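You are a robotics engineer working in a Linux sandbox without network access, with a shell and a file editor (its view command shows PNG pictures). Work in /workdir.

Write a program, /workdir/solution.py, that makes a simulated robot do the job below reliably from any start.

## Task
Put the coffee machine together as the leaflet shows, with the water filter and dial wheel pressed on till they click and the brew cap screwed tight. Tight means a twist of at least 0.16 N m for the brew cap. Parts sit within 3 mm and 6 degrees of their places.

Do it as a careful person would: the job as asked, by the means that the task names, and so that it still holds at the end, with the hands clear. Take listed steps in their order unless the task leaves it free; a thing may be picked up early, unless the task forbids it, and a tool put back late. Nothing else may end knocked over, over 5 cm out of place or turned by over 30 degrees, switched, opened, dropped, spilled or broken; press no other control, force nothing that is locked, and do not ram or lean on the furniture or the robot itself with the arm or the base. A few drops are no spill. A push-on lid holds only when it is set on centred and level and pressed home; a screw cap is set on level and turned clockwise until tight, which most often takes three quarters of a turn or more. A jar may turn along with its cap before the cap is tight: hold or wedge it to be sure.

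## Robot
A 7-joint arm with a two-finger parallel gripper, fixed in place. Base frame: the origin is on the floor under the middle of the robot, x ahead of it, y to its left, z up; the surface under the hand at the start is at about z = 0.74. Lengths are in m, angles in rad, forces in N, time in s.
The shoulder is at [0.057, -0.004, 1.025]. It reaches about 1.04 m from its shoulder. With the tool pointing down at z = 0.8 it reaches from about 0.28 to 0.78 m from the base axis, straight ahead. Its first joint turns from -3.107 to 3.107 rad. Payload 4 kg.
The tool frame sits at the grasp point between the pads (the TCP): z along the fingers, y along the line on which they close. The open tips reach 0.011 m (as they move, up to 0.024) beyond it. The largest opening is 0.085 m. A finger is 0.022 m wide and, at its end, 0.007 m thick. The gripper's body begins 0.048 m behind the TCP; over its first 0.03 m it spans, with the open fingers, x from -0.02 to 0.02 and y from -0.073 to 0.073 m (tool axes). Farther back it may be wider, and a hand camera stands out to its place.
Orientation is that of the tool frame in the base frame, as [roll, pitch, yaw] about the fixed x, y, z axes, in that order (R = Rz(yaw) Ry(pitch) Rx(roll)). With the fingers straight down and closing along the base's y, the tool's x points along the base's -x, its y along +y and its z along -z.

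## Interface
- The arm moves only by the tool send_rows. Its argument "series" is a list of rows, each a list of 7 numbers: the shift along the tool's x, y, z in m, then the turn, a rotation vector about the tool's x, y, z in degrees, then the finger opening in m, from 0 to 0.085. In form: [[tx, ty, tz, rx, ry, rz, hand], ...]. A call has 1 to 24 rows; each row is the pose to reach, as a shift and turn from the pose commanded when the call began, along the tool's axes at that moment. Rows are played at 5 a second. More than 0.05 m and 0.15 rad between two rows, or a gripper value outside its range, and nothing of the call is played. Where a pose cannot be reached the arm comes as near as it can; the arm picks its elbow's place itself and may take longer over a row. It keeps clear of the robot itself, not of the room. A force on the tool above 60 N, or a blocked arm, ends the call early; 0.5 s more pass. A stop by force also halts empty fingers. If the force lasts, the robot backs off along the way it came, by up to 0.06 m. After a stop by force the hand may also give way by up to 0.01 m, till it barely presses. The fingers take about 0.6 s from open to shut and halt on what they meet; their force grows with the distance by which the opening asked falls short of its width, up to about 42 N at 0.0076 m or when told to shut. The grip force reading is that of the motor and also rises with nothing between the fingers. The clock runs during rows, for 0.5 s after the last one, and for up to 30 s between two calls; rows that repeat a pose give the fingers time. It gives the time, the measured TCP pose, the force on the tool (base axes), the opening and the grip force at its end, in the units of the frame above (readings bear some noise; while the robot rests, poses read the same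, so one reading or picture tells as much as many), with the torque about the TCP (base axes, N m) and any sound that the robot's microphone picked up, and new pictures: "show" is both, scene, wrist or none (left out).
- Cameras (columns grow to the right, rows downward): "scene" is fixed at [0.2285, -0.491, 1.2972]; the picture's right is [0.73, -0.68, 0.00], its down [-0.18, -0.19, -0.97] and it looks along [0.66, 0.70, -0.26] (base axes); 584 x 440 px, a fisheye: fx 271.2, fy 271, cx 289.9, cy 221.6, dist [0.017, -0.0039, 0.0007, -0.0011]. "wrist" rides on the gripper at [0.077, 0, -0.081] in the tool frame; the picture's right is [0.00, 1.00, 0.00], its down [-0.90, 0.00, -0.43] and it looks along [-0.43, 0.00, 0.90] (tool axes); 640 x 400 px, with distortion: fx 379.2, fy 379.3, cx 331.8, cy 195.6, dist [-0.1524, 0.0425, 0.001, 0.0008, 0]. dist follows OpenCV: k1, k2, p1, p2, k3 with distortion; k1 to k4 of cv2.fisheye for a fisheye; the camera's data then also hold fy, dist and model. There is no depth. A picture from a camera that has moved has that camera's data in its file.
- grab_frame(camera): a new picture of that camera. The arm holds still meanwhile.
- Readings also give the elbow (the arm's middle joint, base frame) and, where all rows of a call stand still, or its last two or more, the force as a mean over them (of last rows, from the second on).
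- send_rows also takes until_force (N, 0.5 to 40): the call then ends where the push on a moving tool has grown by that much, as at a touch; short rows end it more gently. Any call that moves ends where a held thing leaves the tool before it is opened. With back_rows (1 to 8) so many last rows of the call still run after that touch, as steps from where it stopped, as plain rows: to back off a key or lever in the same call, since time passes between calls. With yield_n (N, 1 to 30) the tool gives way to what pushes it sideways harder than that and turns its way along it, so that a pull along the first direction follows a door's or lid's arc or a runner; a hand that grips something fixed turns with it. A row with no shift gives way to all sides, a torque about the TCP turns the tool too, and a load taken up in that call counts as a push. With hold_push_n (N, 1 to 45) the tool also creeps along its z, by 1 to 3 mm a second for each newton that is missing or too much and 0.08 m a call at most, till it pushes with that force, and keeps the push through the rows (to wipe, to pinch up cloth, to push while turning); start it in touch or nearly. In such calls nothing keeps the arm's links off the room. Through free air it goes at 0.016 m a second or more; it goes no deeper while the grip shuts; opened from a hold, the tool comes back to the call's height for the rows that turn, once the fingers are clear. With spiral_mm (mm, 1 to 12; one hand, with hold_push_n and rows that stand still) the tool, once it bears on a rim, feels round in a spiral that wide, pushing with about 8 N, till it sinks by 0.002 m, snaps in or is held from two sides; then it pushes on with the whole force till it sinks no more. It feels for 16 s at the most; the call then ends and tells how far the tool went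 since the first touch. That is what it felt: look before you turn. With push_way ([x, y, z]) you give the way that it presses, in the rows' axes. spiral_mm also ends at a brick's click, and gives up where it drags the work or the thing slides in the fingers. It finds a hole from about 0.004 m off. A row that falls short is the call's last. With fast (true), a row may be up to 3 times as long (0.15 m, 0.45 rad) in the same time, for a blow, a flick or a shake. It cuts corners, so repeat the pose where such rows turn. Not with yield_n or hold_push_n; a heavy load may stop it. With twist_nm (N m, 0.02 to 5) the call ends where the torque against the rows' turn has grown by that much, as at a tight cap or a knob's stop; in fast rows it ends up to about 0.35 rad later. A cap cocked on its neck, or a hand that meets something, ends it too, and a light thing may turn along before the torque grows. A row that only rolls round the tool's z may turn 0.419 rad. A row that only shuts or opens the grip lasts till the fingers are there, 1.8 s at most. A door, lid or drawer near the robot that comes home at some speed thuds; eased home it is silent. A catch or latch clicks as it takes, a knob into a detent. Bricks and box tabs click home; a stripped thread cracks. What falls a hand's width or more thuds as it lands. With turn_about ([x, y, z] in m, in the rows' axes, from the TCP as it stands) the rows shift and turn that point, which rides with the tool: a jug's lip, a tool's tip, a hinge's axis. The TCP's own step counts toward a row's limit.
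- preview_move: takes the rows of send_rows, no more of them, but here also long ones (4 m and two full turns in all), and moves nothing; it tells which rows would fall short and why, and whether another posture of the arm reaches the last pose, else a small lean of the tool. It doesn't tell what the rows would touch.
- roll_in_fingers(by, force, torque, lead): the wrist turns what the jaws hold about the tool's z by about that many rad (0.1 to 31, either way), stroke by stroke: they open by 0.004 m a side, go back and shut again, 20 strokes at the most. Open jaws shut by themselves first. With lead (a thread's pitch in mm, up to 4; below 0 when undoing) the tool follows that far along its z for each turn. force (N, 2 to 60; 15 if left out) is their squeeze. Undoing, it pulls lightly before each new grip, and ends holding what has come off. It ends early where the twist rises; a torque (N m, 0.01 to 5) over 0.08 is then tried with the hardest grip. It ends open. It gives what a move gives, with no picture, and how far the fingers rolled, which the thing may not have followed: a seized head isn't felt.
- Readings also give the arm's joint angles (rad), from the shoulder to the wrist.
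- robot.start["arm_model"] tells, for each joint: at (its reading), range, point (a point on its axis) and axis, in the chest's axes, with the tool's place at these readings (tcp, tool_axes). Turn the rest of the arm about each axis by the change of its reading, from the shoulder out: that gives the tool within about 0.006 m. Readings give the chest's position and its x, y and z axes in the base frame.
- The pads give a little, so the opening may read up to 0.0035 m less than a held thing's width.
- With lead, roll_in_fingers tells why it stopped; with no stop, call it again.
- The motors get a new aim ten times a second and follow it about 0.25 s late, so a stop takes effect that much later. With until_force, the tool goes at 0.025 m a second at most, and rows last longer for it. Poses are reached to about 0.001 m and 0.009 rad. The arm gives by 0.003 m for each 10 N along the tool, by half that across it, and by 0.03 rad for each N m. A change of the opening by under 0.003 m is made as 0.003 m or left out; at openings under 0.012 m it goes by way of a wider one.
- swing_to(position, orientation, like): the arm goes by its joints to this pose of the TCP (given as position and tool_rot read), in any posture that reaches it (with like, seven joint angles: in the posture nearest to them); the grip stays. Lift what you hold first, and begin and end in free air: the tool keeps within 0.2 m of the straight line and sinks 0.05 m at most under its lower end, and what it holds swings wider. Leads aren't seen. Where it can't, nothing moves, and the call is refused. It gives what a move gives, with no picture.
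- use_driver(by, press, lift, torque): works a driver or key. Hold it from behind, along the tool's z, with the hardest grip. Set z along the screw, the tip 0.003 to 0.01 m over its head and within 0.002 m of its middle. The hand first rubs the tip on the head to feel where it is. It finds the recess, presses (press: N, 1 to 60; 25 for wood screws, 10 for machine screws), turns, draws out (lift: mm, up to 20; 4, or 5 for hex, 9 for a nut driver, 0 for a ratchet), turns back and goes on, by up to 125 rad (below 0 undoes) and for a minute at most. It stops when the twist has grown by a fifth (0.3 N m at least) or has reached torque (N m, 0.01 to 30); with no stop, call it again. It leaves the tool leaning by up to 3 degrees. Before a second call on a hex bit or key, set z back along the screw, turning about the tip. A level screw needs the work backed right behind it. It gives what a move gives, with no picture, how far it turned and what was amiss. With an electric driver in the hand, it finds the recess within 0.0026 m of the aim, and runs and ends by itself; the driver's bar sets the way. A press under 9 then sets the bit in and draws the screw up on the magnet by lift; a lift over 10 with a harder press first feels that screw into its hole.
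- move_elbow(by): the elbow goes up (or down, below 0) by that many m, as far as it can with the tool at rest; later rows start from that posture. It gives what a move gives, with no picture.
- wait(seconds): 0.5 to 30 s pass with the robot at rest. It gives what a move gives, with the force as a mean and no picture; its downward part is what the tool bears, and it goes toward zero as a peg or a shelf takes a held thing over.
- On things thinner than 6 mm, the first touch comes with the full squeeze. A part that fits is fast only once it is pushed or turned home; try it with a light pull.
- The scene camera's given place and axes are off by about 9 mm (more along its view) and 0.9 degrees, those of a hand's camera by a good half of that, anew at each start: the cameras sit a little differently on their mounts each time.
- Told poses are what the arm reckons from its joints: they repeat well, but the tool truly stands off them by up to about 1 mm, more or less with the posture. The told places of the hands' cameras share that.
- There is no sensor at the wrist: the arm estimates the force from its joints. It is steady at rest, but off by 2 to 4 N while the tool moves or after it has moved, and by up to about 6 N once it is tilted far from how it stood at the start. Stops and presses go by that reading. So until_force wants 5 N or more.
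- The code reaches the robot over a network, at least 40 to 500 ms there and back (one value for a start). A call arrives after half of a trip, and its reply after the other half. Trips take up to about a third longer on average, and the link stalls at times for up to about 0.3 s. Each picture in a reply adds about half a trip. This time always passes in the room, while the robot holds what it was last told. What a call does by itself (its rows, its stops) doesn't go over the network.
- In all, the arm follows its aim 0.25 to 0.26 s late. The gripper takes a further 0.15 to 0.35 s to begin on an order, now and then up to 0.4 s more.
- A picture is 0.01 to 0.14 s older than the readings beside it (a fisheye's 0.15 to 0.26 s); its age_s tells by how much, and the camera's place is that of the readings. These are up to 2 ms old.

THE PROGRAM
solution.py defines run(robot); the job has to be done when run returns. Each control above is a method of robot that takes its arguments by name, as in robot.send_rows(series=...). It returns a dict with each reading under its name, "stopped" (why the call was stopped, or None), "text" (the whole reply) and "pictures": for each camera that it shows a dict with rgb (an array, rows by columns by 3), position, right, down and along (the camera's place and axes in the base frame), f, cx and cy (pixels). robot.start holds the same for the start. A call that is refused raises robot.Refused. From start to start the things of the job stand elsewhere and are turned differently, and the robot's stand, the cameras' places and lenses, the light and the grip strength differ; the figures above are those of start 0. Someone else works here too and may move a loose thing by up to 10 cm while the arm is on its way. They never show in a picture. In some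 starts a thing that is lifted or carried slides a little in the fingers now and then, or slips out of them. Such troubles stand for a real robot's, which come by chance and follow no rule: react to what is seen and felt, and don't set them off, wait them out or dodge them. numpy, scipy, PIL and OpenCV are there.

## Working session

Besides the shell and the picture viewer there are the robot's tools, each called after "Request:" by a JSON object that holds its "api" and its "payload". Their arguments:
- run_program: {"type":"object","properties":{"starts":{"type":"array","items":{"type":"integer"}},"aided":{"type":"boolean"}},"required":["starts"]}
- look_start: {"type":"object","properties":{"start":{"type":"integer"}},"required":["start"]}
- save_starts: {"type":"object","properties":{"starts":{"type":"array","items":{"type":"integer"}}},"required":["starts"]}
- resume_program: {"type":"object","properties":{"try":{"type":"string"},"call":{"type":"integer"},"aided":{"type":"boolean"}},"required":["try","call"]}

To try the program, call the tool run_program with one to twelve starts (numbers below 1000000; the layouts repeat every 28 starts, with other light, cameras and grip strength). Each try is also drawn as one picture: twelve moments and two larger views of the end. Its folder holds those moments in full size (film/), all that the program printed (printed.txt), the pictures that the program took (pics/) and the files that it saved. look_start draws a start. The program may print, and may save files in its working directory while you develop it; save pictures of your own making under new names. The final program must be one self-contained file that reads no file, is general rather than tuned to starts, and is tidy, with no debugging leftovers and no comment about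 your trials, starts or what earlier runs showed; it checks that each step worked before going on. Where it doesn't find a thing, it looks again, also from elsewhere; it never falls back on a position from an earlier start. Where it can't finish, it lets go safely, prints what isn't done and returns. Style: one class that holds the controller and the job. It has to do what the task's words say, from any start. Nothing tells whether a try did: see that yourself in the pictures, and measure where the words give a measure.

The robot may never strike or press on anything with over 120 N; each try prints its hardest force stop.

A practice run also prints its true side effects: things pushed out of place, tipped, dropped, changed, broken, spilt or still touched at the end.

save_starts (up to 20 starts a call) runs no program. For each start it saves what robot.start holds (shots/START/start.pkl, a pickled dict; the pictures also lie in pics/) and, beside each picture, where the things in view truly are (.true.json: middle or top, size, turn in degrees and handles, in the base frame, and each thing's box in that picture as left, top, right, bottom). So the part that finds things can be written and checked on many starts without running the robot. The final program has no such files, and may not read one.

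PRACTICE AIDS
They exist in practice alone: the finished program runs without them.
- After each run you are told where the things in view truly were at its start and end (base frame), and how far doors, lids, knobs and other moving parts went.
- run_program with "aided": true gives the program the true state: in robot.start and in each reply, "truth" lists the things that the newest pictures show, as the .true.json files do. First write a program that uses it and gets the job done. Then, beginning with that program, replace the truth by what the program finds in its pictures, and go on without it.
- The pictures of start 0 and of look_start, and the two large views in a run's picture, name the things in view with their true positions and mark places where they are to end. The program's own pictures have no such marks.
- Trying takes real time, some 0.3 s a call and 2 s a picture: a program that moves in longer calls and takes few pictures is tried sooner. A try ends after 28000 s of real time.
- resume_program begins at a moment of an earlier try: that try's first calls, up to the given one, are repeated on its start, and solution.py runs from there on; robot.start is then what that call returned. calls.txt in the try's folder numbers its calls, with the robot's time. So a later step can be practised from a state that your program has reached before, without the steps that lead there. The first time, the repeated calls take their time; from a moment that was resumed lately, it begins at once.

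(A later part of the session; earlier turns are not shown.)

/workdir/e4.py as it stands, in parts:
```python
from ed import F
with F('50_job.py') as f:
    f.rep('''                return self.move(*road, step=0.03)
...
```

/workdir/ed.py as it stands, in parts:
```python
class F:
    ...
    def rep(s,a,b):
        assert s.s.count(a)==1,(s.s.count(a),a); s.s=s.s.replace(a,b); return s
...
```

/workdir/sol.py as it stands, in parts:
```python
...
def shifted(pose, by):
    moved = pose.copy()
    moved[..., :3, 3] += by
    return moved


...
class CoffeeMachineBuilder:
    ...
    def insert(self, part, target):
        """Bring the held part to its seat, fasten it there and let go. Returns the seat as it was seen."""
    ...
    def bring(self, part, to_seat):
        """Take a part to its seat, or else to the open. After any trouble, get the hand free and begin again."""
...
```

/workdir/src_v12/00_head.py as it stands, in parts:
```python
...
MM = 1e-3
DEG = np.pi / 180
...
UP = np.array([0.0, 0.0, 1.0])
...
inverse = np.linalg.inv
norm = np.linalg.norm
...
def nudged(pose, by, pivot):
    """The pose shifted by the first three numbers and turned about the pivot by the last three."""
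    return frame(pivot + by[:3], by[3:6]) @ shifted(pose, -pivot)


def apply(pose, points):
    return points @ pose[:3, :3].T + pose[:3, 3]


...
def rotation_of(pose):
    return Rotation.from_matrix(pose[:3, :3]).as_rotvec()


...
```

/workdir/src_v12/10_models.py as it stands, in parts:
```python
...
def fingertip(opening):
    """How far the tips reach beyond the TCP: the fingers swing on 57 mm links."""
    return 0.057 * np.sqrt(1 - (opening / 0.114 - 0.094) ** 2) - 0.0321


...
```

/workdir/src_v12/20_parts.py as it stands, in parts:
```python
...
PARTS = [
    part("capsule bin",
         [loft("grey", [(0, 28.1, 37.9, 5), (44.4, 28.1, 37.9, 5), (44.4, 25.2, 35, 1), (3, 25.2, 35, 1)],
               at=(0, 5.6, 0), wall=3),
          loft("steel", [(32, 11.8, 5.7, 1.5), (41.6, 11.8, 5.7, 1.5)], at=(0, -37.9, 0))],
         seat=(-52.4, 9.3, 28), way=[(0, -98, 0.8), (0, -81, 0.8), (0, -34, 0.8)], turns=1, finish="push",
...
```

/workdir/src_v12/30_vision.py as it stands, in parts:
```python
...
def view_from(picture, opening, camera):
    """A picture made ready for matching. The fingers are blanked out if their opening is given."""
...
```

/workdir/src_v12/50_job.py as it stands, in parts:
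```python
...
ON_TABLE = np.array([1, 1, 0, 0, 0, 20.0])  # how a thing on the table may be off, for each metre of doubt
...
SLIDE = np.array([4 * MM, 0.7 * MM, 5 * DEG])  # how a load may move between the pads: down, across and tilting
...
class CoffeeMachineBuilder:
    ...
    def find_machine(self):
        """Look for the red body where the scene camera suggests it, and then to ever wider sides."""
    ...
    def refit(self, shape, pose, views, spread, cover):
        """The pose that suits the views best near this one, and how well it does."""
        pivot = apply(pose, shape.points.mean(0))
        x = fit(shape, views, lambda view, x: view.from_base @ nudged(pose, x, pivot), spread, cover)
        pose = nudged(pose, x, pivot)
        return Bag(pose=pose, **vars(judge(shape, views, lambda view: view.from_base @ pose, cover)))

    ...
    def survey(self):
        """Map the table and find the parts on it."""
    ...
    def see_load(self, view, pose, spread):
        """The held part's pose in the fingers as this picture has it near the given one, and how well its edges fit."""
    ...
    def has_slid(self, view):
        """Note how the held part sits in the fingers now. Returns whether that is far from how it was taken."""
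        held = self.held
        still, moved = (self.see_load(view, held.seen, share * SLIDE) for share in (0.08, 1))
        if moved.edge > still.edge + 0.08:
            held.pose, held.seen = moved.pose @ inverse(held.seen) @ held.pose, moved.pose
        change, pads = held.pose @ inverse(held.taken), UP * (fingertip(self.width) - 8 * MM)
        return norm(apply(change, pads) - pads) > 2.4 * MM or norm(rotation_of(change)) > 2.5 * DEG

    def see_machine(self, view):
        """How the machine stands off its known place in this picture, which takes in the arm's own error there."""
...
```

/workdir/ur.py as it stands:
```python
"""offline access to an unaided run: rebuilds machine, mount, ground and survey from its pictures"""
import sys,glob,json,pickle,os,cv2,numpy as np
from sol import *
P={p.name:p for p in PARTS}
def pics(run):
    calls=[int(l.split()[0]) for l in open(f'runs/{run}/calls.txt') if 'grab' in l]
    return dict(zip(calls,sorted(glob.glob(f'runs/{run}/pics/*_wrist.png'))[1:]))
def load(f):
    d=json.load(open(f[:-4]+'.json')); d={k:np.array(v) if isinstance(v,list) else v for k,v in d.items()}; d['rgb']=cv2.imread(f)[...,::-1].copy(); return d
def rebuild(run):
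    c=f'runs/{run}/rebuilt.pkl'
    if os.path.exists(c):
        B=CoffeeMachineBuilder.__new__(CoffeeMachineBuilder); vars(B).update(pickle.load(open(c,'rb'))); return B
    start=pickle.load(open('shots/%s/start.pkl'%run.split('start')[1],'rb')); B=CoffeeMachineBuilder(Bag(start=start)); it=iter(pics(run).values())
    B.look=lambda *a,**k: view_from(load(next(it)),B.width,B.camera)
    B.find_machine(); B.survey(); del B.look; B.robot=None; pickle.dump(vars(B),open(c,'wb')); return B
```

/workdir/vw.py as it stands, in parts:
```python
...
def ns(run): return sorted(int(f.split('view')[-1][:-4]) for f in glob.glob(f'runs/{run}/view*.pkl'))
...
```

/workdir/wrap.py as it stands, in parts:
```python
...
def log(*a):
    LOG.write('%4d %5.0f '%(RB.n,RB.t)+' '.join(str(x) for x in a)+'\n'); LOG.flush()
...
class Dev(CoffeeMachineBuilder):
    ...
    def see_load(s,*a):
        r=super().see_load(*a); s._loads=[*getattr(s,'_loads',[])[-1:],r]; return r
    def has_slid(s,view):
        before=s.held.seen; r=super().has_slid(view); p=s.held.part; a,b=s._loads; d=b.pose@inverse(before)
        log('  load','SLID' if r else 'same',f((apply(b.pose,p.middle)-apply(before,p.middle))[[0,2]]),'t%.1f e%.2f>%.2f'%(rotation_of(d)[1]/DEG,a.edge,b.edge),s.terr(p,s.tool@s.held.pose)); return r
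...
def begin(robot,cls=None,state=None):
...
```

```bash
cd /workdir; cat sl.txt; grep -n roll_in runs/044_start777/calls.txt; python3 - <<'E'
from ur import *
pc=pics('044_start777'); L=open('runs/044_start777/calls.txt').read().splitlines()
k=max(int(l.split()[0]) for l in L if 'roll_in' in l)
for l in L[k:k+150]:
    n=int(l.split()[0])
    if n in pc:
        j=json.load(open(pc[n][:-4]+'.json')); print(l,pc[n].split('/')[-1],j['position'])
    else: print(l,end='; ')
E
```

```text
682
498:498 1104.3 s roll_in_fingers
499:499 1116.8 s roll_in_fingers
500 1118.5 s send_rows; 501 1120.6 s send_rows; 502 1121.9 s send_rows; 503 1122.1 s grab_frame 555_wrist.png [0.5879, 0.095, 1.0457]
504 1123.8 s send_rows; 505 1129.4 s swing_to; 506 1130.9 s send_rows; 507 1131.1 s grab_frame 559_wrist.png [0.5379, -0.1506, 0.9677]
508 1132.7 s send_rows; 509 1136.0 s swing_to; 510 1137.1 s send_rows; 511 1137.3 s grab_frame 563_wrist.png [0.6027, 0.0324, 1.0822]
512 1148.4 s send_rows; 513 1149.5 s send_rows; 514 1152.1 s swing_to; 515 1154.2 s send_rows; 516 1154.4 s grab_frame 568_wrist.png [0.6537, -0.0983, 0.8829]
517 1155.6 s send_rows; 518 1158.3 s send_rows; 519 1159.6 s send_rows; 520 1160.9 s send_rows; 521 1162.2 s send_rows; 522 1163.9 s send_rows; 523 1164.1 s grab_frame 575_wrist.png [0.6484, -0.082, 0.8355]
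524 1166.3 s send_rows; 525 1168.0 s preview_move; 526 1171.5 s send_rows; 527 1175.0 s send_rows; 528 1178.2 s send_rows; 529 1182.2 s send_rows; 530 1182.4 s grab_frame 583_wrist.png [0.2955, 0.0663, 0.9885]
531 1184.3 s send_rows; 532 1185.6 s send_rows; 533 1186.9 s send_rows; 534 1188.7 s send_rows; 535 1196.4 s send_rows; 536 1197.5 s send_rows; 537 1200.7 s send_rows; 538 1200.9 s grab_frame 591_wrist.png [0.2846, 0.0684, 0.9361]
539 1202.7 s send_rows; 540 1204.7 s send_rows; 541 1206.7 s send_rows; 542 1206.9 s grab_frame 595_wrist.png [0.2609, 0.0687, 0.9799]
543 1208.7 s send_rows; 544 1215.9 s swing_to; 545 1216.1 s grab_frame 598_wrist.png [0.5991, -0.0237, 1.0481]
546 1219.1 s swing_to; 547 1219.3 s grab_frame 600_wrist.png [0.4131, -0.1375, 1.0481]
548 1220.6 s send_rows; 549 1220.8 s grab_frame 602_wrist.png [0.4101, -0.1281, 1.0731]
550 1224.4 s swing_to; 551 1224.6 s grab_frame 604_wrist.png [0.4131, 0.0666, 1.1727]
552 1229.1 s swing_to; 553 1229.3 s grab_frame 606_wrist.png [0.5731, 0.0601, 1.1042]
554 1262.8 s swing_to; 555 1264.3 s send_rows; 556 1264.5 s grab_frame 610_wrist.png [0.3717, 0.2986, 0.97]
557 1266.1 s send_rows; 558 1269.2 s swing_to; 559 1270.5 s send_rows; 560 1270.7 s grab_frame 614_wrist.png [0.3782, 0.1029, 1.0679]
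561 1272.2 s send_rows; 562 1277.0 s swing_to; 563 1278.5 s send_rows; 564 1278.6 s grab_frame 618_wrist.png [0.2212, 0.1013, 1.0]
565 1303.0 s send_rows; 566 1305.2 s send_rows; 567 1305.3 s grab_frame 621_wrist.png [0.2885, 0.1348, 0.9338]
568 1306.6 s send_rows; 569 1309.3 s send_rows; 570 1310.6 s send_rows; 571 1312.5 s send_rows; 572 1314.3 s send_rows; 573 1316.4 s send_rows; 574 1318.3 s send_rows; 575 1320.5 s send_rows; 576 1327.3 s swing_to; 577 1328.8 s send_rows; 578 1329.0 s grab_frame 632_wrist.png [0.3795, 0.3294, 0.9631]
579 1330.7 s send_rows; 580 1333.5 s swing_to; 581 1334.8 s send_rows; 582 1335.0 s grab_frame 637_wrist.png [0.3753, 0.1319, 1.0624]
583 1336.5 s send_rows; 584 1341.3 s swing_to; 585 1342.8 s send_rows; 586 1343.0 s grab_frame 641_wrist.png [0.5332, 0.1333, 0.9939]
587 1364.9 s send_rows; 588 1371.2 s swing_to; 589 1371.4 s grab_frame 644_wrist.png [0.3655, 0.1864, 1.179]
590 1377.0 s swing_to; 591 1377.2 s grab_frame 646_wrist.png [0.4276, 0.1521, 1.1783]
592 1382.9 s swing_to; 593 1383.1 s grab_frame 648_wrist.png [0.4049, 0.0854, 1.1791]
594 1407.5 s swing_to; 595 1409.0 s send_rows; 596 1409.2 s grab_frame 652_wrist.png [0.5159, -0.0291, 0.9678]
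597 1410.8 s send_rows; 598 1414.3 s send_rows; 599 1415.6 s send_rows; 600 1415.8 s grab_frame 657_wrist.png [0.3213, -0.0265, 1.0532]
601 1417.3 s send_rows; 602 1425.3 s swing_to; 603 1426.8 s send_rows; 604 1427.0 s grab_frame 661_wrist.png [0.3176, -0.18, 0.984]
605 1446.5 s send_rows; 606 1454.0 s swing_to; 607 1454.2 s grab_frame 664_wrist.png [0.3229, -0.4841, 1.2061]
608 1457.1 s send_rows; 609 1457.2 s grab_frame 666_wrist.png [0.4607, -0.3777, 1.2053]
610 1460.1 s send_rows; 611 1460.3 s grab_frame 668_wrist.png [0.5576, -0.2375, 1.2071]
612 1463.1 s send_rows; 613 1463.3 s grab_frame 670_wrist.png [0.6074, -0.0722, 1.207]
614 1466.2 s send_rows; 615 1466.4 s grab_frame 672_wrist.png [0.6012, 0.1018, 1.2075]
616 1469.2 s send_rows; 617 1469.4 s grab_frame 674_wrist.png [0.5449, 0.263, 1.2076]
618 1472.2 s send_rows; 619 1472.4 s grab_frame 676_wrist.png [0.4389, 0.3991, 1.2074]
620 1475.3 s send_rows; 621 1475.5 s grab_frame 678_wrist.png [0.2977, 0.4984, 1.207]
622 1486.4 s swing_to; 623 1489.4 s swing_to; 624 1491.1 s send_rows; 625 1491.3 s grab_frame 683_wrist.png [0.5544, -0.44, 0.9538]
626 1493.2 s send_rows; 627 1497.5 s swing_to; 628 1499.2 s send_rows; 629 1499.4 s grab_frame 687_wrist.png [0.4418, -0.568, 1.0232]
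630 1501.3 s send_rows; 631 1513.9 s swing_to; 632 1515.4 s send_rows; 633 1515.6 s grab_frame 691_wrist.png [0.4528, -0.5124, 0.9836]
634 1527.9 s send_rows; 635 1533.8 s swing_to; 636 1540.3 s swing_to; 637 1540.5 s grab_frame 695_wrist.png [0.325, 0.3637, 1.1083]
638 1544.0 s swing_to; 639 1544.2 s grab_frame 697_wrist.png [0.5954, 0.2219, 1.1082]
640 1547.6 s swing_to; 641 1547.8 s grab_frame 699_wrist.png [0.5021, -0.0683, 1.1093]
642 1565.4 s swing_to; 643 1566.9 s send_rows; 644 1567.1 s grab_frame 703_wrist.png [0.3797, 0.3148, 0.9571]
645 1568.7 s send_rows; 646 1571.6 s swing_to; 647 1572.9 s send_rows; 648 1573.1 s grab_frame 707_wrist.png [0.3711, 0.1186, 1.0562]
649 1574.6 s send_rows; 
```

View /workdir/runs/044_start777/film.png

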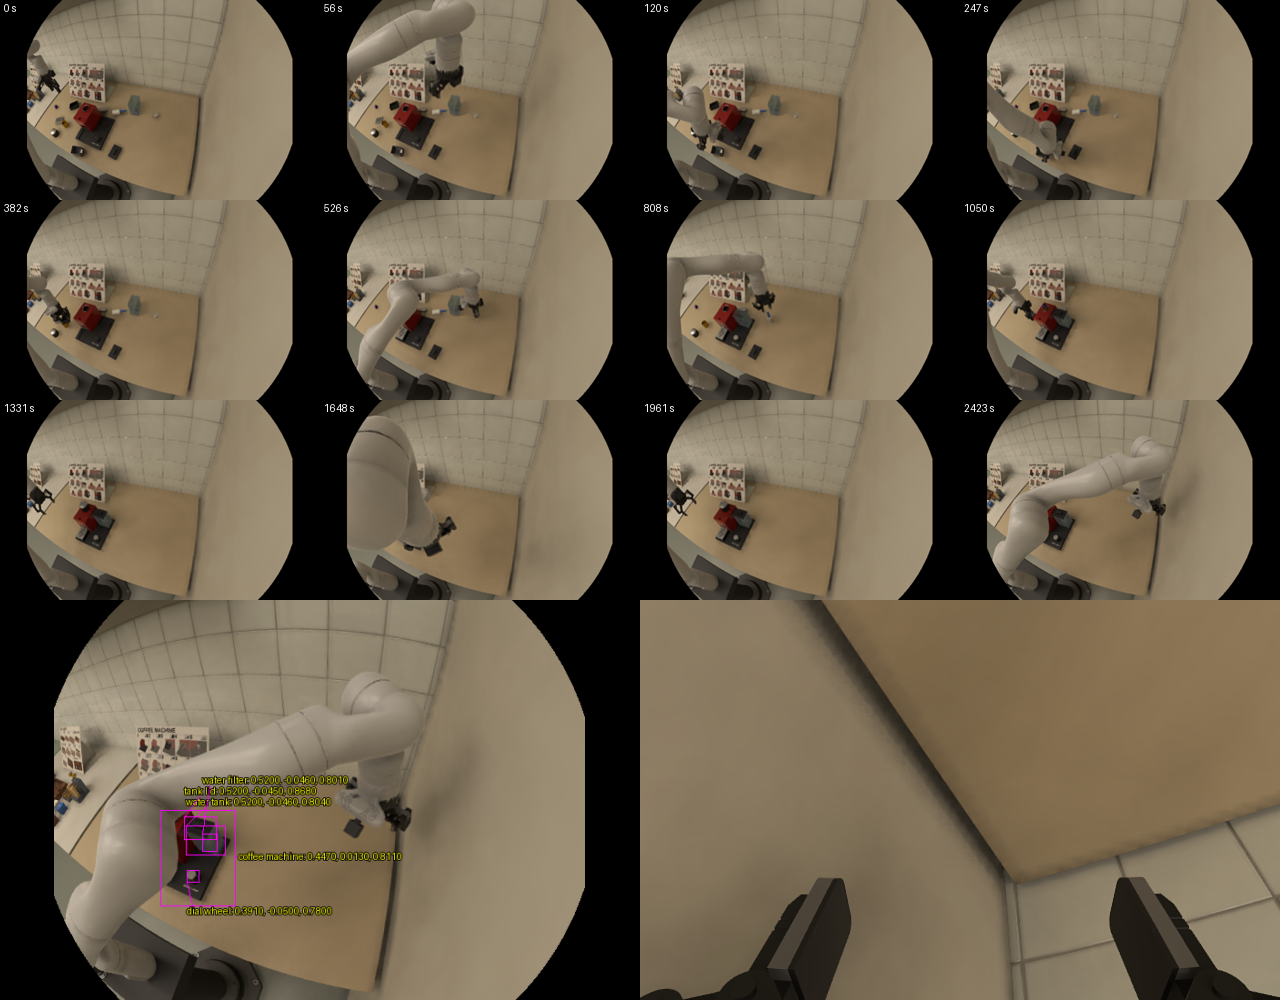

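Request:
{"api": "save_starts", "payload": {"starts": [777]}}

```text
shots/777: start.pkl, pics/000_scene.true.json, pics/000_wrist.true.json
```

```bash
cd /workdir; python3 - <<'E'
import cv2,numpy as np
T=[]
for k in (568,575,583,591,595,598,600,602,604):
    im=cv2.imread('runs/044_start777/pics/%03d_wrist.png'%k); im=np.uint8(255*(im/255.)**.7)[::-1,::-1].copy(); cv2.putText(im,str(k),(5,20),0,.7,(0,255,0),2); T.append(im)
cv2.imwrite('a.png',np.vstack([np.hstack(T[i:i+3]) for i in range(0,9,3)]))
E
```

```text
(no output)
```

View /workdir/a.png

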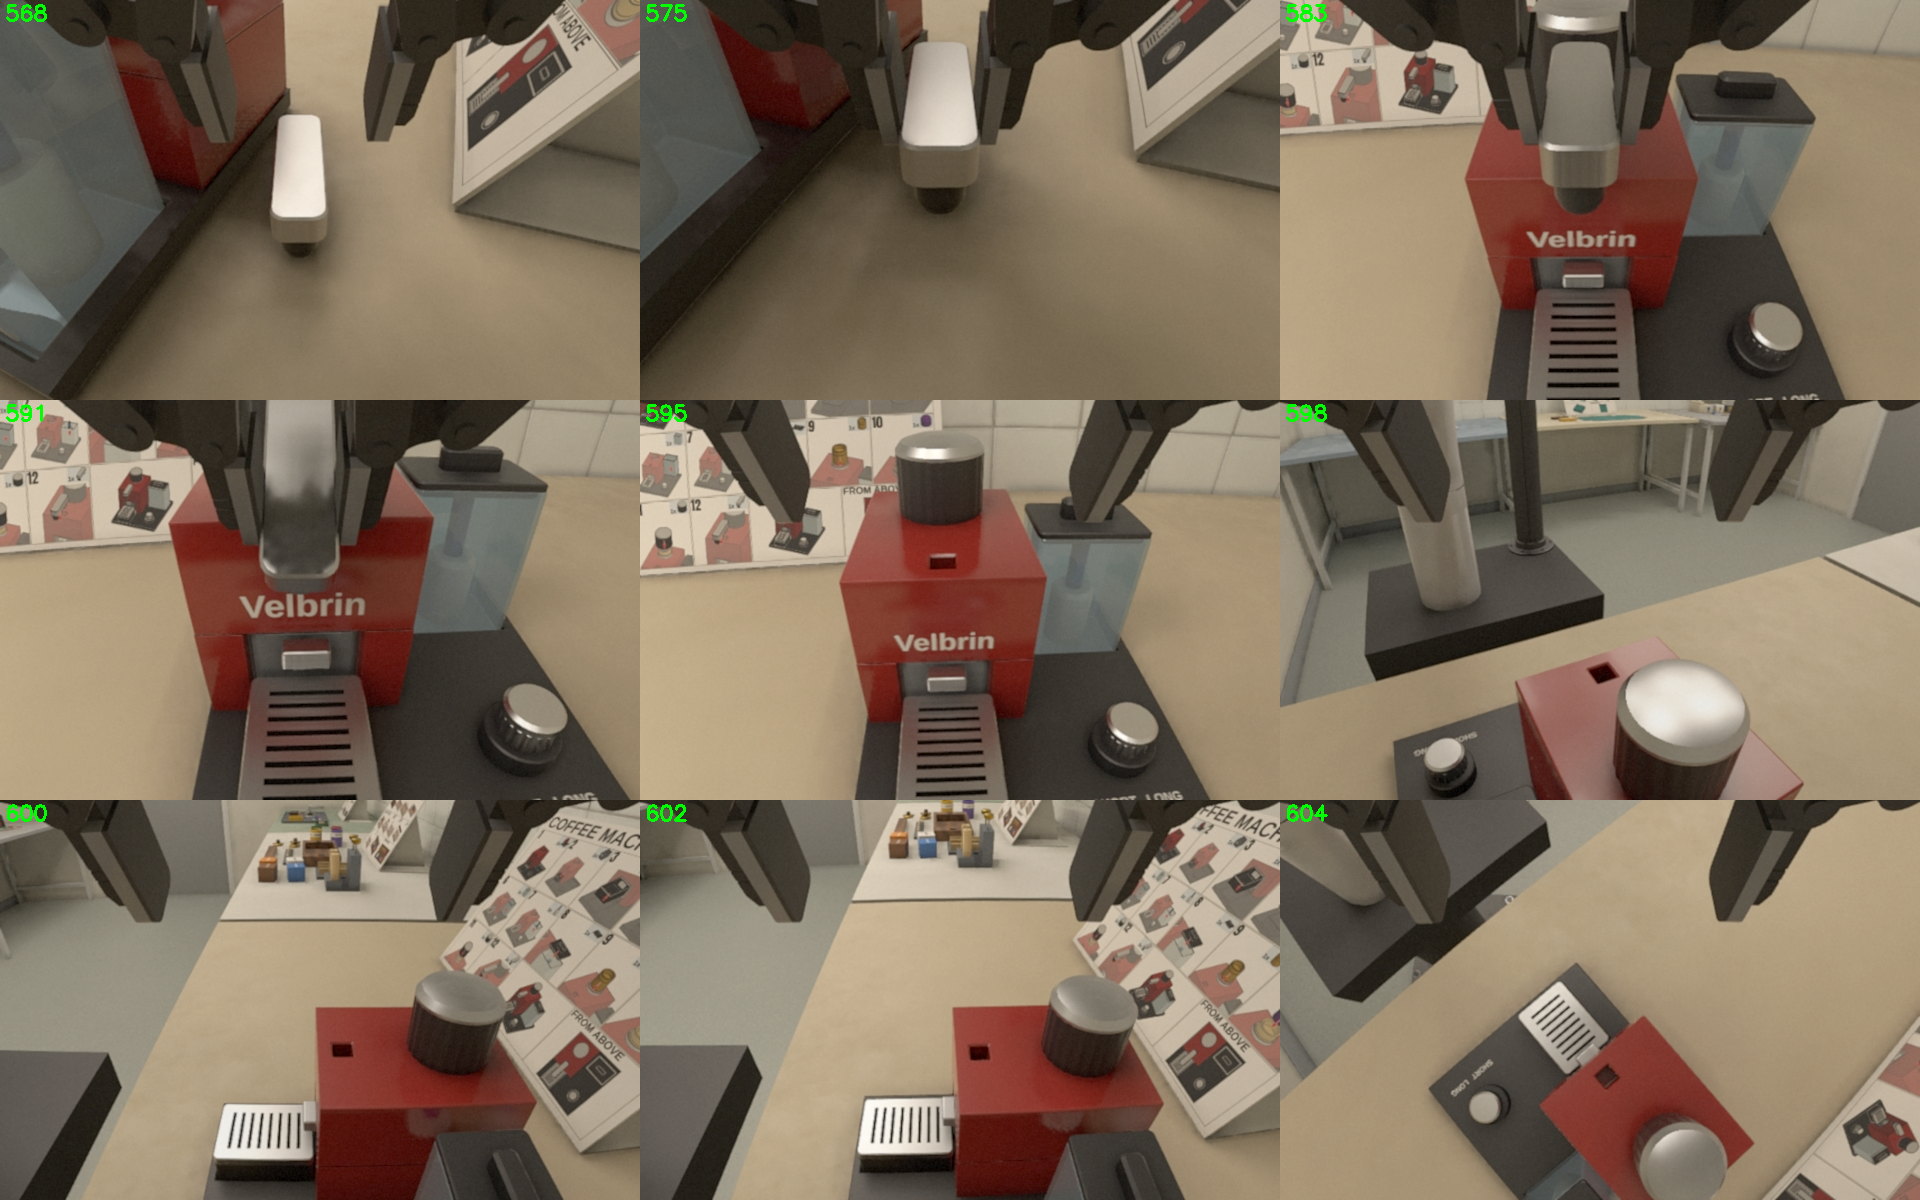

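```bash
cd /workdir; python3 - <<'E'
import pickle,numpy as np
R=pickle.load(open('sl.pkl','rb'))
q=lambda r:max(r['still'],r['moved'])/max(r['e0'],.01)
print(np.percentile([q(r) for r in R],[1,2,5,10,25,50]).round(2))
for r in sorted(R,key=q)[:26]: print(r['run'],r['n'],r['part'],r['who'],'e0 %.2f st %.2f mv %.2f | sh %.1f tu %.1f | true %.1f %.0f'%tuple(r[k] for k in('e0','still','moved','shift','turn','tshift','ttilt')))
F=[r for r in R if r['moved']>r['still']+.08 and (r['shift']>2.4 or r['turn']>2.5)]
print(len(F),'flagged; with then>=e0:')
for r in F:
    if r['then']>r['e0']-.03: print(r['run'],r['n'],r['part'],r['who'],'e0 %.2f then %.2f st %.2f mv %.2f | sh %.1f tu %.1f | true %.1f %.0f'%tuple(r[k] for k in('e0','then','still','moved','shift','turn','tshift','ttilt')))
E
grep -h -B3 -A2 "spiral" runs/02[4-9]*/log.txt runs/03*/log.txt | grep -c "press"; python3 - <<'E'
import glob,re
from collections import Counter
C=Counter()
for f in glob.glob('/workdir/runs/02[1-9]*/log.txt')+glob.glob('/workdir/runs/03*/log.txt'):
    L=open(f).read().splitlines(); part=None
    for i,l in enumerate(L):
        if '== STATE' in l: part=l.split('STATE ')[1]
        if 'spiral' in l and ' press' in l:
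            C[part]+=1
            if part=='coffee spout': print(f[14:-8],*[x[11:110] for x in L[i-3:i+4] if 'advance' in x or 'press' in x or 'load' in x],sep='\n   ')
print(C)
E
```

```text
[0.   0.27 0.57 0.68 0.88 0.99]
024_start46 58 capsule bin enter e0 0.54 st 0.00 mv 0.00 | sh 0.0 tu 0.0 | true 1.2 0
024_start62 201 drip grid enter e0 0.86 st 0.00 mv 0.00 | sh 0.0 tu 0.0 | true 1.8 0
025_start102 132 capsule bin enter e0 0.60 st 0.00 mv 0.00 | sh 0.0 tu 0.0 | true 2.0 0
025_start102 270 drip grid enter e0 0.90 st 0.00 mv 0.00 | sh 0.0 tu 0.0 | true 0.9 0
025_start110 93 capsule bin enter e0 0.70 st 0.00 mv 0.00 | sh 0.0 tu 0.0 | true 2.1 0
025_start110 234 drip grid enter e0 0.95 st 0.00 mv 0.00 | sh 0.0 tu 0.0 | true 0.8 0
025_start121 90 capsule bin enter e0 0.63 st 0.00 mv 0.00 | sh 0.0 tu 0.0 | true 2.6 0
033_start199 63 capsule bin enter e0 0.57 st 0.00 mv 0.00 | sh 0.0 tu 0.0 | true 0.6 0
033_start320 61 capsule bin enter e0 0.64 st 0.00 mv 0.00 | sh 0.0 tu 0.0 | true 1.2 0
033_start332 66 capsule bin enter e0 0.48 st 0.00 mv 0.00 | sh 0.0 tu 0.0 | true 1.8 0
035_start304 133 capsule bin enter e0 0.61 st 0.00 mv 0.00 | sh 0.0 tu 0.0 | true 1.3 0
035_start346 242 capsule bin enter e0 0.42 st 0.00 mv 0.00 | sh 0.0 tu 0.0 | true 1.3 0
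035_start346 520 drip grid enter e0 0.88 st 0.00 mv 0.00 | sh 0.0 tu 0.0 | true 1.5 3
024_start36 323 water filter enter e0 0.57 st 0.14 mv 0.14 | sh 0.2 tu 0.0 | true 0.9 0
033_start332 293 water filter enter e0 0.60 st 0.17 mv 0.17 | sh 0.4 tu 0.2 | true 2.6 0
033_start333 253 water filter enter e0 0.61 st 0.17 mv 0.17 | sh 0.7 tu 0.1 | true 0.9 0
024_start28 350 water filter enter e0 0.58 st 0.21 mv 0.21 | sh 0.5 tu 0.4 | true 2.8 0
035_start346 347 drip cup enter e0 0.72 st 0.10 mv 0.29 | sh 3.7 tu 0.2 | true 4.4 4
025_start111 165 drip cup enter e0 0.55 st 0.19 mv 0.23 | sh 0.3 tu 3.1 | true 0.9 0
024_start50 446 water filter enter e0 0.64 st 0.28 mv 0.28 | sh 0.1 tu 0.2 | true 0.7 0
033_start307 94 drip cup insert e0 0.64 st 0.14 mv 0.28 | sh 1.4 tu 8.0 | true 2.6 21
033_start203 255 water filter enter e0 0.65 st 0.26 mv 0.28 | sh 0.6 tu 0.5 | true 0.4 0
033_start314 420 brew cap insert e0 0.64 st 0.14 mv 0.29 | sh 6.8 tu 11.3 | true 20.7 3
035_start346 884 water filter enter e0 0.50 st 0.22 mv 0.23 | sh 2.1 tu 2.1 | true 1.7 0
033_start332 135 drip cup enter e0 0.57 st 0.26 mv 0.27 | sh 1.0 tu 0.4 | true 1.7 0
024_start58 259 water filter enter e0 0.60 st 0.29 mv 0.29 | sh 0.7 tu 0.3 | true 1.2 0
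32 flagged; with then>=e0:
025_start108 286 drip grid set_aside e0 0.66 then 0.80 st 0.66 mv 0.82 | sh 1.2 tu 5.0 | true 1.0 11
025_start110 292 dial wheel set_aside e0 0.34 then 0.48 st 0.25 mv 0.54 | sh 1.3 tu 4.7 | true 1.7 6
26
024_start46
     advance short 13.5 off [0.5 -0.6 13.5] F [-2.0 -1.5 1.8]
     press 9 {'spiral_mm': 4} moved [0.0 -0.5 -12.2] F [-2.1 0.1 -0.3] fast False
     advance short -0.5 off [0.1 0.2 -0.5] F [-1.0 0.5 -0.4]
     load same [0.7 -1.1] t-0.4 e0.77>0.77 err[1.4 -1.3 -0.9] yaw0.4 tilt1
025_start108
     advance short 14.9 off [-0.6 0.1 14.9] F [-1.8 0.5 -0.7]
     press 9 {'spiral_mm': 4} moved [-1.3 -0.3 -11.5] F [-1.3 1.2 -1.2] fast False
     advance short 1.6 off [0.0 -0.1 1.6] F [-2.5 1.0 4.6]
     load same [0.0 0.3] t0.3 e0.47>0.46 err[-0.1 0.8 0.7] yaw-0.4 tilt1
024_start50
     advance short 13.9 off [0.2 -0.3 13.9] F [-1.5 0.0 -0.2]
     press 9 {'spiral_mm': 4} moved [-0.2 -1.1 -11.6] F [0.8 1.7 -1.6] fast False
     advance short 0.2 off [0.4 0.4 0.2] F [-0.4 0.7 1.4]
     load same [-0.2 -0.4] t-0.7 e0.63>0.63 err[1.6 0.1 -0.1] yaw-0.0 tilt0
024_start58
     advance short 15.5 off [-0.7 0.2 15.5] F [-0.7 0.8 1.5]
     press 9 {'spiral_mm': 4} moved [-0.2 -0.2 -12.0] F [0.0 -0.1 -0.4] fast False
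     advance short 1.6 off [0.1 0.0 1.6] F [-0.8 0.0 5.6]
     load same [0.3 -0.9] t-0.6 e0.60>0.58 err[-1.1 -0.3 0.8] yaw-0.1 tilt0
035_start346
     advance short 13.8 off [-0.8 0.6 13.8] F [0.4 0.1 1.2]
     > send_rows stopped=None {'the tool went since the first touch': [-0.0009, -0.0008, 0.0001], 'har
     > send_rows stopped=None {'hardest press of base, trunk or arm so far': '67 N', 'stops so far': 1
     press 9 {'spiral_mm': 4} moved [-1.0 -0.9 -13.0] F [1.9 -1.3 5.1] fast False
     > send_rows stopped=None {'hardest press of base, trunk or arm so far': '67 N', 'stops so far': 1
     advance short 0.8 off [0.0 0.0 0.8] F [1.3 -2.0 8.5]
     load same [-0.1 -1.7] t-1.7 e0.64>0.60 err[-0.2 -0.3 -0.2] yaw0.2 tilt1
033_start332
     advance short 16.2 off [0.3 0.3 16.2] F [-0.1 1.7 0.7]
     press 9 {'spiral_mm': 4} moved [-0.6 -1.5 -12.4] F [0.4 1.3 -0.4] fast False
     advance short 1.8 off [-0.3 0.0 1.8] F [-1.5 1.6 6.5]
     load same [1.1 2.4] t4.6 e0.40>0.39 err[0.6 -0.1 2.9] yaw0.4 tilt4
033_start307
     advance short 2.7 off [-0.4 0.5 2.7] F [-5.6 -0.5 6.9]
     press 9 {'spiral_mm': 4} moved [-0.2 0.2 -0.5] F [-1.0 -1.0 7.1] fast False
     advance short 2.2 off [0.2 0.0 2.2] F [-2.4 0.0 12.2]
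     load same [-0.1 -1.0] t-1.2 e0.64>0.59 err[-0.2 0.6 0.5] yaw0.0 tilt0
Counter({'water tank': 7, 'coffee spout': 7, 'drip grid': 3, 'tank lid': 2, 'drip cup': 2, 'water filter': 1, 'dial wheel': 1})
```

```bash
cd /workdir; cat > z4.py <<'E'
from ur import *
import vw,time
B=rebuild('044_start777'); p=P['coffee spout']; B.seated=list(PARTS[:10]); spot=B.places[p.name]; B.places={}
B.width=.0232; V={k:view_from(load('runs/044_start777/pics/%03d_wrist.png'%k),B.width,B.camera) for k in (575,583,591)}
B.held=None; v=view_from(load('runs/044_start777/pics/568_wrist.png'),.044,B.camera)
spot=B.refit(p.shape,spot,[v],2*MM*ON_TABLE,no_cover).pose
pose=inverse(V[575].tool)@spot; g=min(p.grasps,key=lambda g:norm(inverse(g.pose)-pose)); q=inverse(g.pose); q[[0,2],3]=pose[[0,2],3]; pose=q
print('pads at',apply(g.pose,UP*(fingertip(B.width)-8*MM))*1e3,'lean',np.degrees(np.arccos(-g.pose[2,2])))
B.held=Bag(part=p,width=B.width,pose=pose,taken=pose); s=B.see_load(V[575],pose,SLIDE*(.3,1,.2)); B.held.seen=s.pose; print('pick',s.edge,(s.pose-pose)[:3,3]*1e3)
pickle.dump((vars(B),V),open('z4.pkl','wb'))
for k in (583,591):
    print(k,[round(B.see_load(V[k],s.pose,a*SLIDE).edge,2) for a in (.08,1)])
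    m=B.see_machine(V[k]); print(' machine',((m@B.machine-B.machine)[:3,3]*1e3).round(1),'part-seat',((inverse(m@B.machine@p.seat)@V[k].tool@pose)[:3,3]*1e3).round(1))
pads=UP*(fingertip(B.width)-8*MM); t0=time.time()
for a in range(-75,76,15):
    r=B.see_load(V[591],nudged(s.pose,np.array([0,0,0,0,a*DEG,0]),pads),SLIDE); d=r.pose@inverse(s.pose); print(a,round(r.edge,2),(rotation_of(d)[1]/DEG).round(1),((apply(d,pads)-pads)*1e3).round(1))
print(time.time()-t0)
E
OMP_NUM_THREADS=1 python3 z4.py
```

```text
pads at [-7.47695709e-16  1.47165562e+01  3.04636769e+01] lean 19.999999999999993
pick 0.6510668124610035 [-0.26633632  0.         -0.62435809]
583 [np.float64(0.65), np.float64(0.67)]
 machine [-0.8  0.1 -0.3] part-seat [ 0.2  2.  35.9]
591 [np.float64(0.1), np.float64(0.14)]
 machine [-1.4  0.5 -0.2] part-seat [-0.3  4.8  3.1]
-75 0.38 -75.4 [0.4 0.  0.6]
-60 0.44 -60.3 [-0.4  0.  -0.6]
-45 0.51 -45.5 [-0.7  0.  -1.4]
-30 0.47 -27.6 [0.4 0.  0.6]
-15 0.45 -27.0 [0.5 0.  0.7]
0 0.14 -7.1 [-3.   0.  -5.3]
15 0.17 14.4 [0.4 0.  0.2]
30 0.13 25.7 [0.8 0.  1.4]
45 0.15 44.2 [-3.8  0.  -6.6]
60 0.13 67.9 [-1.8  0.  -3. ]
75 0.16 63.2 [-2.4  0.  -3.8]
0.21743154525756836
```

```bash
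cd /workdir; cat > sl2.py <<'E'
from vw import *
R=pickle.load(open('sl.pkl','rb')); R=[r for r in R if r['moved']<.36]; print(len(R)); out=[]
for r in R[int(sys.argv[1])::2]:
    run=r['run']; N=[n for n in ns(run) if n<=r['n']]
    def get(n):
        d=Bag(**pickle.load(open(f'runs/{run}/view{n}.pkl','rb'))); B=CoffeeMachineBuilder.__new__(CoffeeMachineBuilder)
        B.camera,B.width,B.machine,B.places,B.seated=d.camera,d.width,d.machine,d.places,[P[s] for s in d.seated]; B.held=Bag(part=P[d.held[0]],pose=d.held[1]); return d,B
    for n in N[::-1]:
        d,B=get(n)
        if d.who=='pick': break
    seen=B.see_load(view_from(d.pic,d.width,d.camera),d.held[1],SLIDE*(.3,1,.2)).pose
    d,B=get(r['n']); v=view_from(d.pic,d.width,d.camera); pads=UP*(fingertip(B.width)-8*MM)
    F=[B.see_load(v,nudged(seen,np.array([0,0,0,0,a*DEG,0]),pads),SLIDE) for a in (-60,-45,-30,-15,15,30,45,60)]; b=max(F,key=lambda f:f.edge)
    print('gain %.2f'%(b.edge-r['moved']),run,r['n'],r['part'],r['who'],'e0 %.2f mv %.2f sw %.2f at %.0f | true %.1f %.0f'%(r['e0'],r['moved'],b.edge,rotation_of(b.pose@inverse(seen))[1]/DEG,r['tshift'],r['ttilt']))
E
export OMP_NUM_THREADS=1; python3 sl2.py 0 > o0.txt & python3 sl2.py 1 > o1.txt; wait; head -1 o0.txt; cat o0.txt o1.txt | grep gain | sort -k2,2gr | head -16
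```

```text
50
gain 0.45 033_start307 94 drip cup insert e0 0.64 mv 0.28 sw 0.73 at 47 | true 2.6 21
gain 0.25 033_start333 253 water filter enter e0 0.61 mv 0.17 sw 0.43 at -38 | true 0.9 0
gain 0.24 025_start102 202 drip cup enter e0 0.59 mv 0.35 sw 0.59 at 53 | true 1.3 0
gain 0.17 035_start346 437 drip cup enter e0 0.55 mv 0.32 sw 0.48 at 55 | true 1.3 0
gain 0.16 025_start111 159 drip cup insert e0 0.55 mv 0.31 sw 0.47 at 55 | true 0.3 0
gain 0.10 033_start320 288 water filter insert e0 0.31 mv 0.35 sw 0.45 at -2 | true 1.1 1
gain 0.10 033_start332 135 drip cup enter e0 0.57 mv 0.27 sw 0.37 at 56 | true 1.7 0
gain 0.08 033_start314 140 drip cup enter e0 0.55 mv 0.30 sw 0.37 at 54 | true 0.3 0
gain 0.06 024_start36 323 water filter enter e0 0.57 mv 0.14 sw 0.20 at -38 | true 0.9 0
gain 0.06 025_start108 548 water filter enter e0 0.51 mv 0.30 sw 0.36 at -27 | true 1.3 0
gain 0.06 033_start314 420 brew cap insert e0 0.64 mv 0.29 sw 0.36 at -19 | true 20.7 3
gain 0.04 025_start111 165 drip cup enter e0 0.55 mv 0.23 sw 0.27 at -75 | true 0.9 0
gain 0.04 033_start314 491 coffee spout insert e0 0.54 mv 0.36 sw 0.40 at -61 | true 2.2 0
gain 0.04 033_start320 291 water filter enter e0 0.31 mv 0.19 sw 0.24 at -46 | true 0.5 1
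gain 0.03 024_start50 446 water filter enter e0 0.64 mv 0.28 sw 0.31 at -41 | true 0.7 0
gain 0.03 024_start62 801 coffee spout insert e0 0.56 mv 0.30 sw 0.34 at -60 | true 2.2 0
```

```bash
cd /workdir; python3 - <<'E'
from ed import F
with F('50_job.py') as f:
    f.rep('''        held = self.held
        still, moved = (self.see_load(view, held.seen, share * SLIDE) for share in (0.08, 1))
''','''        held, pads = self.held, UP * (fingertip(self.width) - 8 * MM)
        still, moved = (self.see_load(view, held.seen, share * SLIDE) for share in (0.08, 1))
        if moved.edge < 0.25:  # a push off its middle may have swung it far round between the pads
            poses = [nudged(held.seen, np.array([0, 0, 0, 0, tilt * DEG, 0]), pads) for tilt in range(-60, 61, 15)]
            swung = max((self.see_load(view, pose, SLIDE) for pose in poses), key=lambda found: found.edge)
            if swung.edge > moved.edge + 0.26:
                moved = swung
''')
    f.rep('''        change, pads = held.pose @ inverse(held.taken), UP * (fingertip(self.width) - 8 * MM)
''','''        change = held.pose @ inverse(held.taken)
''')
with F('wrap.py') as f:
    f.rep("s._loads=[*getattr(s,'_loads',[])[-1:],r]; return r","s._loads=[*getattr(s,'_loads',[]),r]; return r")
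    f.rep("before=s.held.seen; r=super().has_slid(view); p=s.held.part; a,b=s._loads; d=b.pose@inverse(before)",
          "before=s.held.seen; s._loads=[]; r=super().has_slid(view); p=s.held.part; a,b,*w=s._loads; d=b.pose@inverse(before)\n        if w: log('  wide',' '.join('%.0f:%.2f'%(rotation_of(x.pose@inverse(before))[1]/DEG,x.edge) for x in w))")
E
python3 build.py; grep -n '.\{121,\}' sol.py; cat > solution.py <<'E'
import sys
sys.path.insert(0,'/workdir')
import wrap
from sol import *
class Miss(wrap.Dev):
    once=True
    def enter(s,part,tools,way):
        if s.once:
            s.once=False; tools=[shifted(t,s.machine[:3,1]*.007) for t in tools]
        return super().enter(part,tools,way)
def run(robot):
    B=wrap.begin(robot,Miss); B.find_machine(); B.survey(); p=PARTS[-1]
    for g in p.grasps:
        if g.pose[1,3]>.016 or g.width>.03: B.failures[id(g)]+=4
    print(B.bring(p,True))
E
```

```text
(no output)
```

Request:
{"api": "run_program", "payload": {"starts": [777,881,733,806], "aided": true}}

```text
start 777: the program ran to its end; ended at 251 s after 116 calls; force stops 0; side effects: none; picture: runs/046_start777/film.png
truly, at the start (base frame, m): coffee machine middle [0.447, 0.013, 0.811], turned -90.0 degrees; capsule bin middle [0.262, 0.039, 0.762], turned 16.0 degrees; drip cup middle [0.57, 0.323, 0.756], turned 41.0 degrees; drip grid middle [0.398, 0.389, 0.747], turned 31.0 degrees; water tank middle [0.681, -0.21, 0.797], turned -176.0 degrees; tank lid middle [0.356, -0.193, 0.752], turned -7.0 degrees; brew chamber middle [0.391, 0.277, 0.764], turned -81.0 degrees; coffee capsule middle [0.498, 0.54, 0.755], turned 121.0 degrees; coffee spout middle [0.604, 0.032, 0.756], turned 21.0 degrees; water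 filter middle [0.63, -0.104, 0.758], turned -63.0 degrees; brew cap middle [0.288, 0.335, 0.766], turned 44.0 degrees; dial wheel middle [0.674, -0.359, 0.749], turned -6.0 degrees; leaflet middle [0.768, 0.27, 0.873], turned -87.0 degrees
truly, at the end (base frame, m): coffee machine middle [0.447, 0.013, 0.811], turned -90.0 degrees; capsule bin middle [0.262, 0.039, 0.762], turned 16.0 degrees; drip cup middle [0.57, 0.323, 0.756], turned 41.0 degrees; drip grid middle [0.398, 0.389, 0.747], turned 31.0 degrees; water tank middle [0.681, -0.21, 0.797], turned -176.0 degrees; tank lid middle [0.356, -0.193, 0.752], turned -7.0 degrees; brew chamber middle [0.391, 0.277, 0.764], turned -81.0 degrees; coffee spout middle [0.414, 0.065, 0.874], turned -90.0 degrees; water filter middle [0.63, -0.104, 0.758], turned -63.0 degrees; brew cap middle [0.288, 0.335, 0.766], turned 44.0 degrees; dial wheel middle [0.674, -0.359, 0.749], turned -6.0 degrees; leaflet middle [0.768, 0.27, 0.873], turned -87.0 degrees
coffee spout: it has slid in the fingers
True

start 881: the program ran to its end; ended at 181 s after 75 calls; force stops 0; side effects: none; picture: runs/046_start881/film.png
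truly, at the start (base frame, m): coffee machine middle [0.437, 0.272, 0.811], turned 130.0 degrees; capsule bin middle [0.16, 0.401, 0.762], turned -87.0 degrees; drip cup middle [0.318, 0.427, 0.756], turned -29.0 degrees; drip grid middle [0.241, 0.596, 0.747], turned -134.0 degrees; water tank middle [0.607, 0.153, 0.797], turned 138.0 degrees; tank lid middle [0.728, 0.032, 0.752], turned -69.0 degrees; brew chamber middle [0.198, 0.734, 0.764], turned -147.0 degrees; coffee capsule middle [0.163, 0.521, 0.755], turned 159.0 degrees; coffee spout middle [0.798, 0.229, 0.756], turned 7.0 degrees; water filter middle [0.634, 0.367, 0.758], turned 174.0 degrees; brew cap middle [0.237, 0.477, 0.766], turned 118.0 degrees; dial wheel middle [0.554, 0.037, 0.749], turned 151.0 degrees
truly, at the end (base frame, m): coffee machine middle [0.437, 0.272, 0.811], turned 130.0 degrees; capsule bin middle [0.16, 0.401, 0.762], turned -87.0 degrees; drip cup middle [0.318, 0.427, 0.756], turned -29.0 degrees; drip grid middle [0.241, 0.596, 0.747], turned -134.0 degrees; water tank middle [0.607, 0.153, 0.797], turned 138.0 degrees; tank lid middle [0.728, 0.032, 0.752], turned -69.0 degrees; brew chamber middle [0.198, 0.734, 0.764], turned -147.0 degrees; coffee capsule middle [0.163, 0.521, 0.755], turned 159.0 degrees; coffee spout middle [0.496, 0.254, 0.874], turned 130.0 degrees; water filter middle [0.634, 0.367, 0.758], turned 174.0 degrees; brew cap middle [0.237, 0.477, 0.766], turned 118.0 degrees
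True

start 733: the program ran to its end; ended at 164 s after 78 calls; force stops 0; side effects: none; picture: runs/046_start733/film.png
truly, at the start (base frame, m): coffee machine middle [0.447, -0.087, 0.811], turned -90.0 degrees; capsule bin middle [0.313, 0.179, 0.762], turned 59.0 degrees; drip cup middle [0.443, 0.098, 0.756], turned 27.0 degrees; drip grid middle [0.387, 0.352, 0.747], turned 93.0 degrees; water tank middle [0.343, -0.296, 0.797], turned 41.0 degrees; tank lid middle [0.416, -0.477, 0.752], turned -117.0 degrees; brew chamber middle [0.441, 0.223, 0.764], turned -179.0 degrees; coffee capsule middle [0.571, 0.259, 0.755], turned -133.0 degrees; coffee spout middle [0.587, -0.357, 0.756], turned -68.0 degrees; water filter middle [0.557, -0.261, 0.758], turned 44.0 degrees; brew cap middle [0.586, 0.159, 0.766], turned -22.0 degrees; dial wheel middle [0.307, -0.383, 0.749], turned -29.0 degrees
truly, at the end (base frame, m): coffee machine middle [0.447, -0.087, 0.811], turned -90.0 degrees; capsule bin middle [0.313, 0.179, 0.762], turned 59.0 degrees; drip cup middle [0.443, 0.098, 0.756], turned 27.0 degrees; drip grid middle [0.387, 0.352, 0.747], turned 93.0 degrees; water tank middle [0.343, -0.296, 0.797], turned 41.0 degrees; tank lid middle [0.416, -0.477, 0.752], turned -117.0 degrees; brew chamber middle [0.441, 0.223, 0.764], turned -179.0 degrees; coffee capsule middle [0.571, 0.259, 0.755], turned -133.0 degrees; coffee spout middle [0.413, -0.035, 0.874], turned -90.0 degrees; water filter middle [0.557, -0.261, 0.758], turned 44.0 degrees; brew cap middle [0.586, 0.159, 0.766], turned -22.0 degrees; dial wheel middle [0.307, -0.383, 0.749], turned -29.0 degrees
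True

start 806: the program ran to its end; ended at 335 s after 150 calls; force stops 0; side effects: none; picture: runs/046_start806/film.png
truly, at the start (base frame, m): coffee machine middle [0.449, -0.008, 0.811], turned -86.0 degrees; capsule bin middle [0.388, 0.188, 0.762], turned -162.0 degrees; drip cup middle [0.358, 0.501, 0.756], turned -49.0 degrees; drip grid middle [0.341, 0.302, 0.747], turned -159.0 degrees; water tank middle [0.757, -0.059, 0.797], turned -89.0 degrees; tank lid middle [0.584, -0.246, 0.752], turned 111.0 degrees; brew chamber middle [0.502, 0.163, 0.764], turned 79.0 degrees; coffee capsule middle [0.279, 0.134, 0.755], turned 90.0 degrees; coffee spout middle [0.636, -0.023, 0.756], turned -20.0 degrees; water filter middle [0.329, -0.206, 0.758], turned -176.0 degrees; brew cap middle [0.473, 0.35, 0.766], turned 63.0 degrees; dial wheel middle [0.301, -0.27, 0.749], turned -52.0 degrees
truly, at the end (base frame, m): coffee machine middle [0.381, -0.004, 0.811], turned -79.0 degrees; capsule bin middle [0.388, 0.188, 0.762], turned -162.0 degrees; drip cup middle [0.358, 0.501, 0.756], turned -49.0 degrees; drip grid middle [0.341, 0.302, 0.747], turned -159.0 degrees; water tank middle [0.757, -0.059, 0.797], turned -89.0 degrees; tank lid middle [0.584, -0.246, 0.752], turned 111.0 degrees; brew chamber middle [0.502, 0.163, 0.764], turned 79.0 degrees; coffee capsule middle [0.279, 0.134, 0.755], turned 90.0 degrees; coffee spout middle [0.338, 0.04, 0.874], turned -79.0 degrees; water filter middle [0.329, -0.206, 0.758], turned -176.0 degrees; brew cap middle [0.473, 0.35, 0.766], turned 63.0 degrees; dial wheel middle [0.301, -0.27, 0.749], turned -52.0 degrees
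coffee spout: the machine has moved
coffee spout: it has slid in the fingers
True
```

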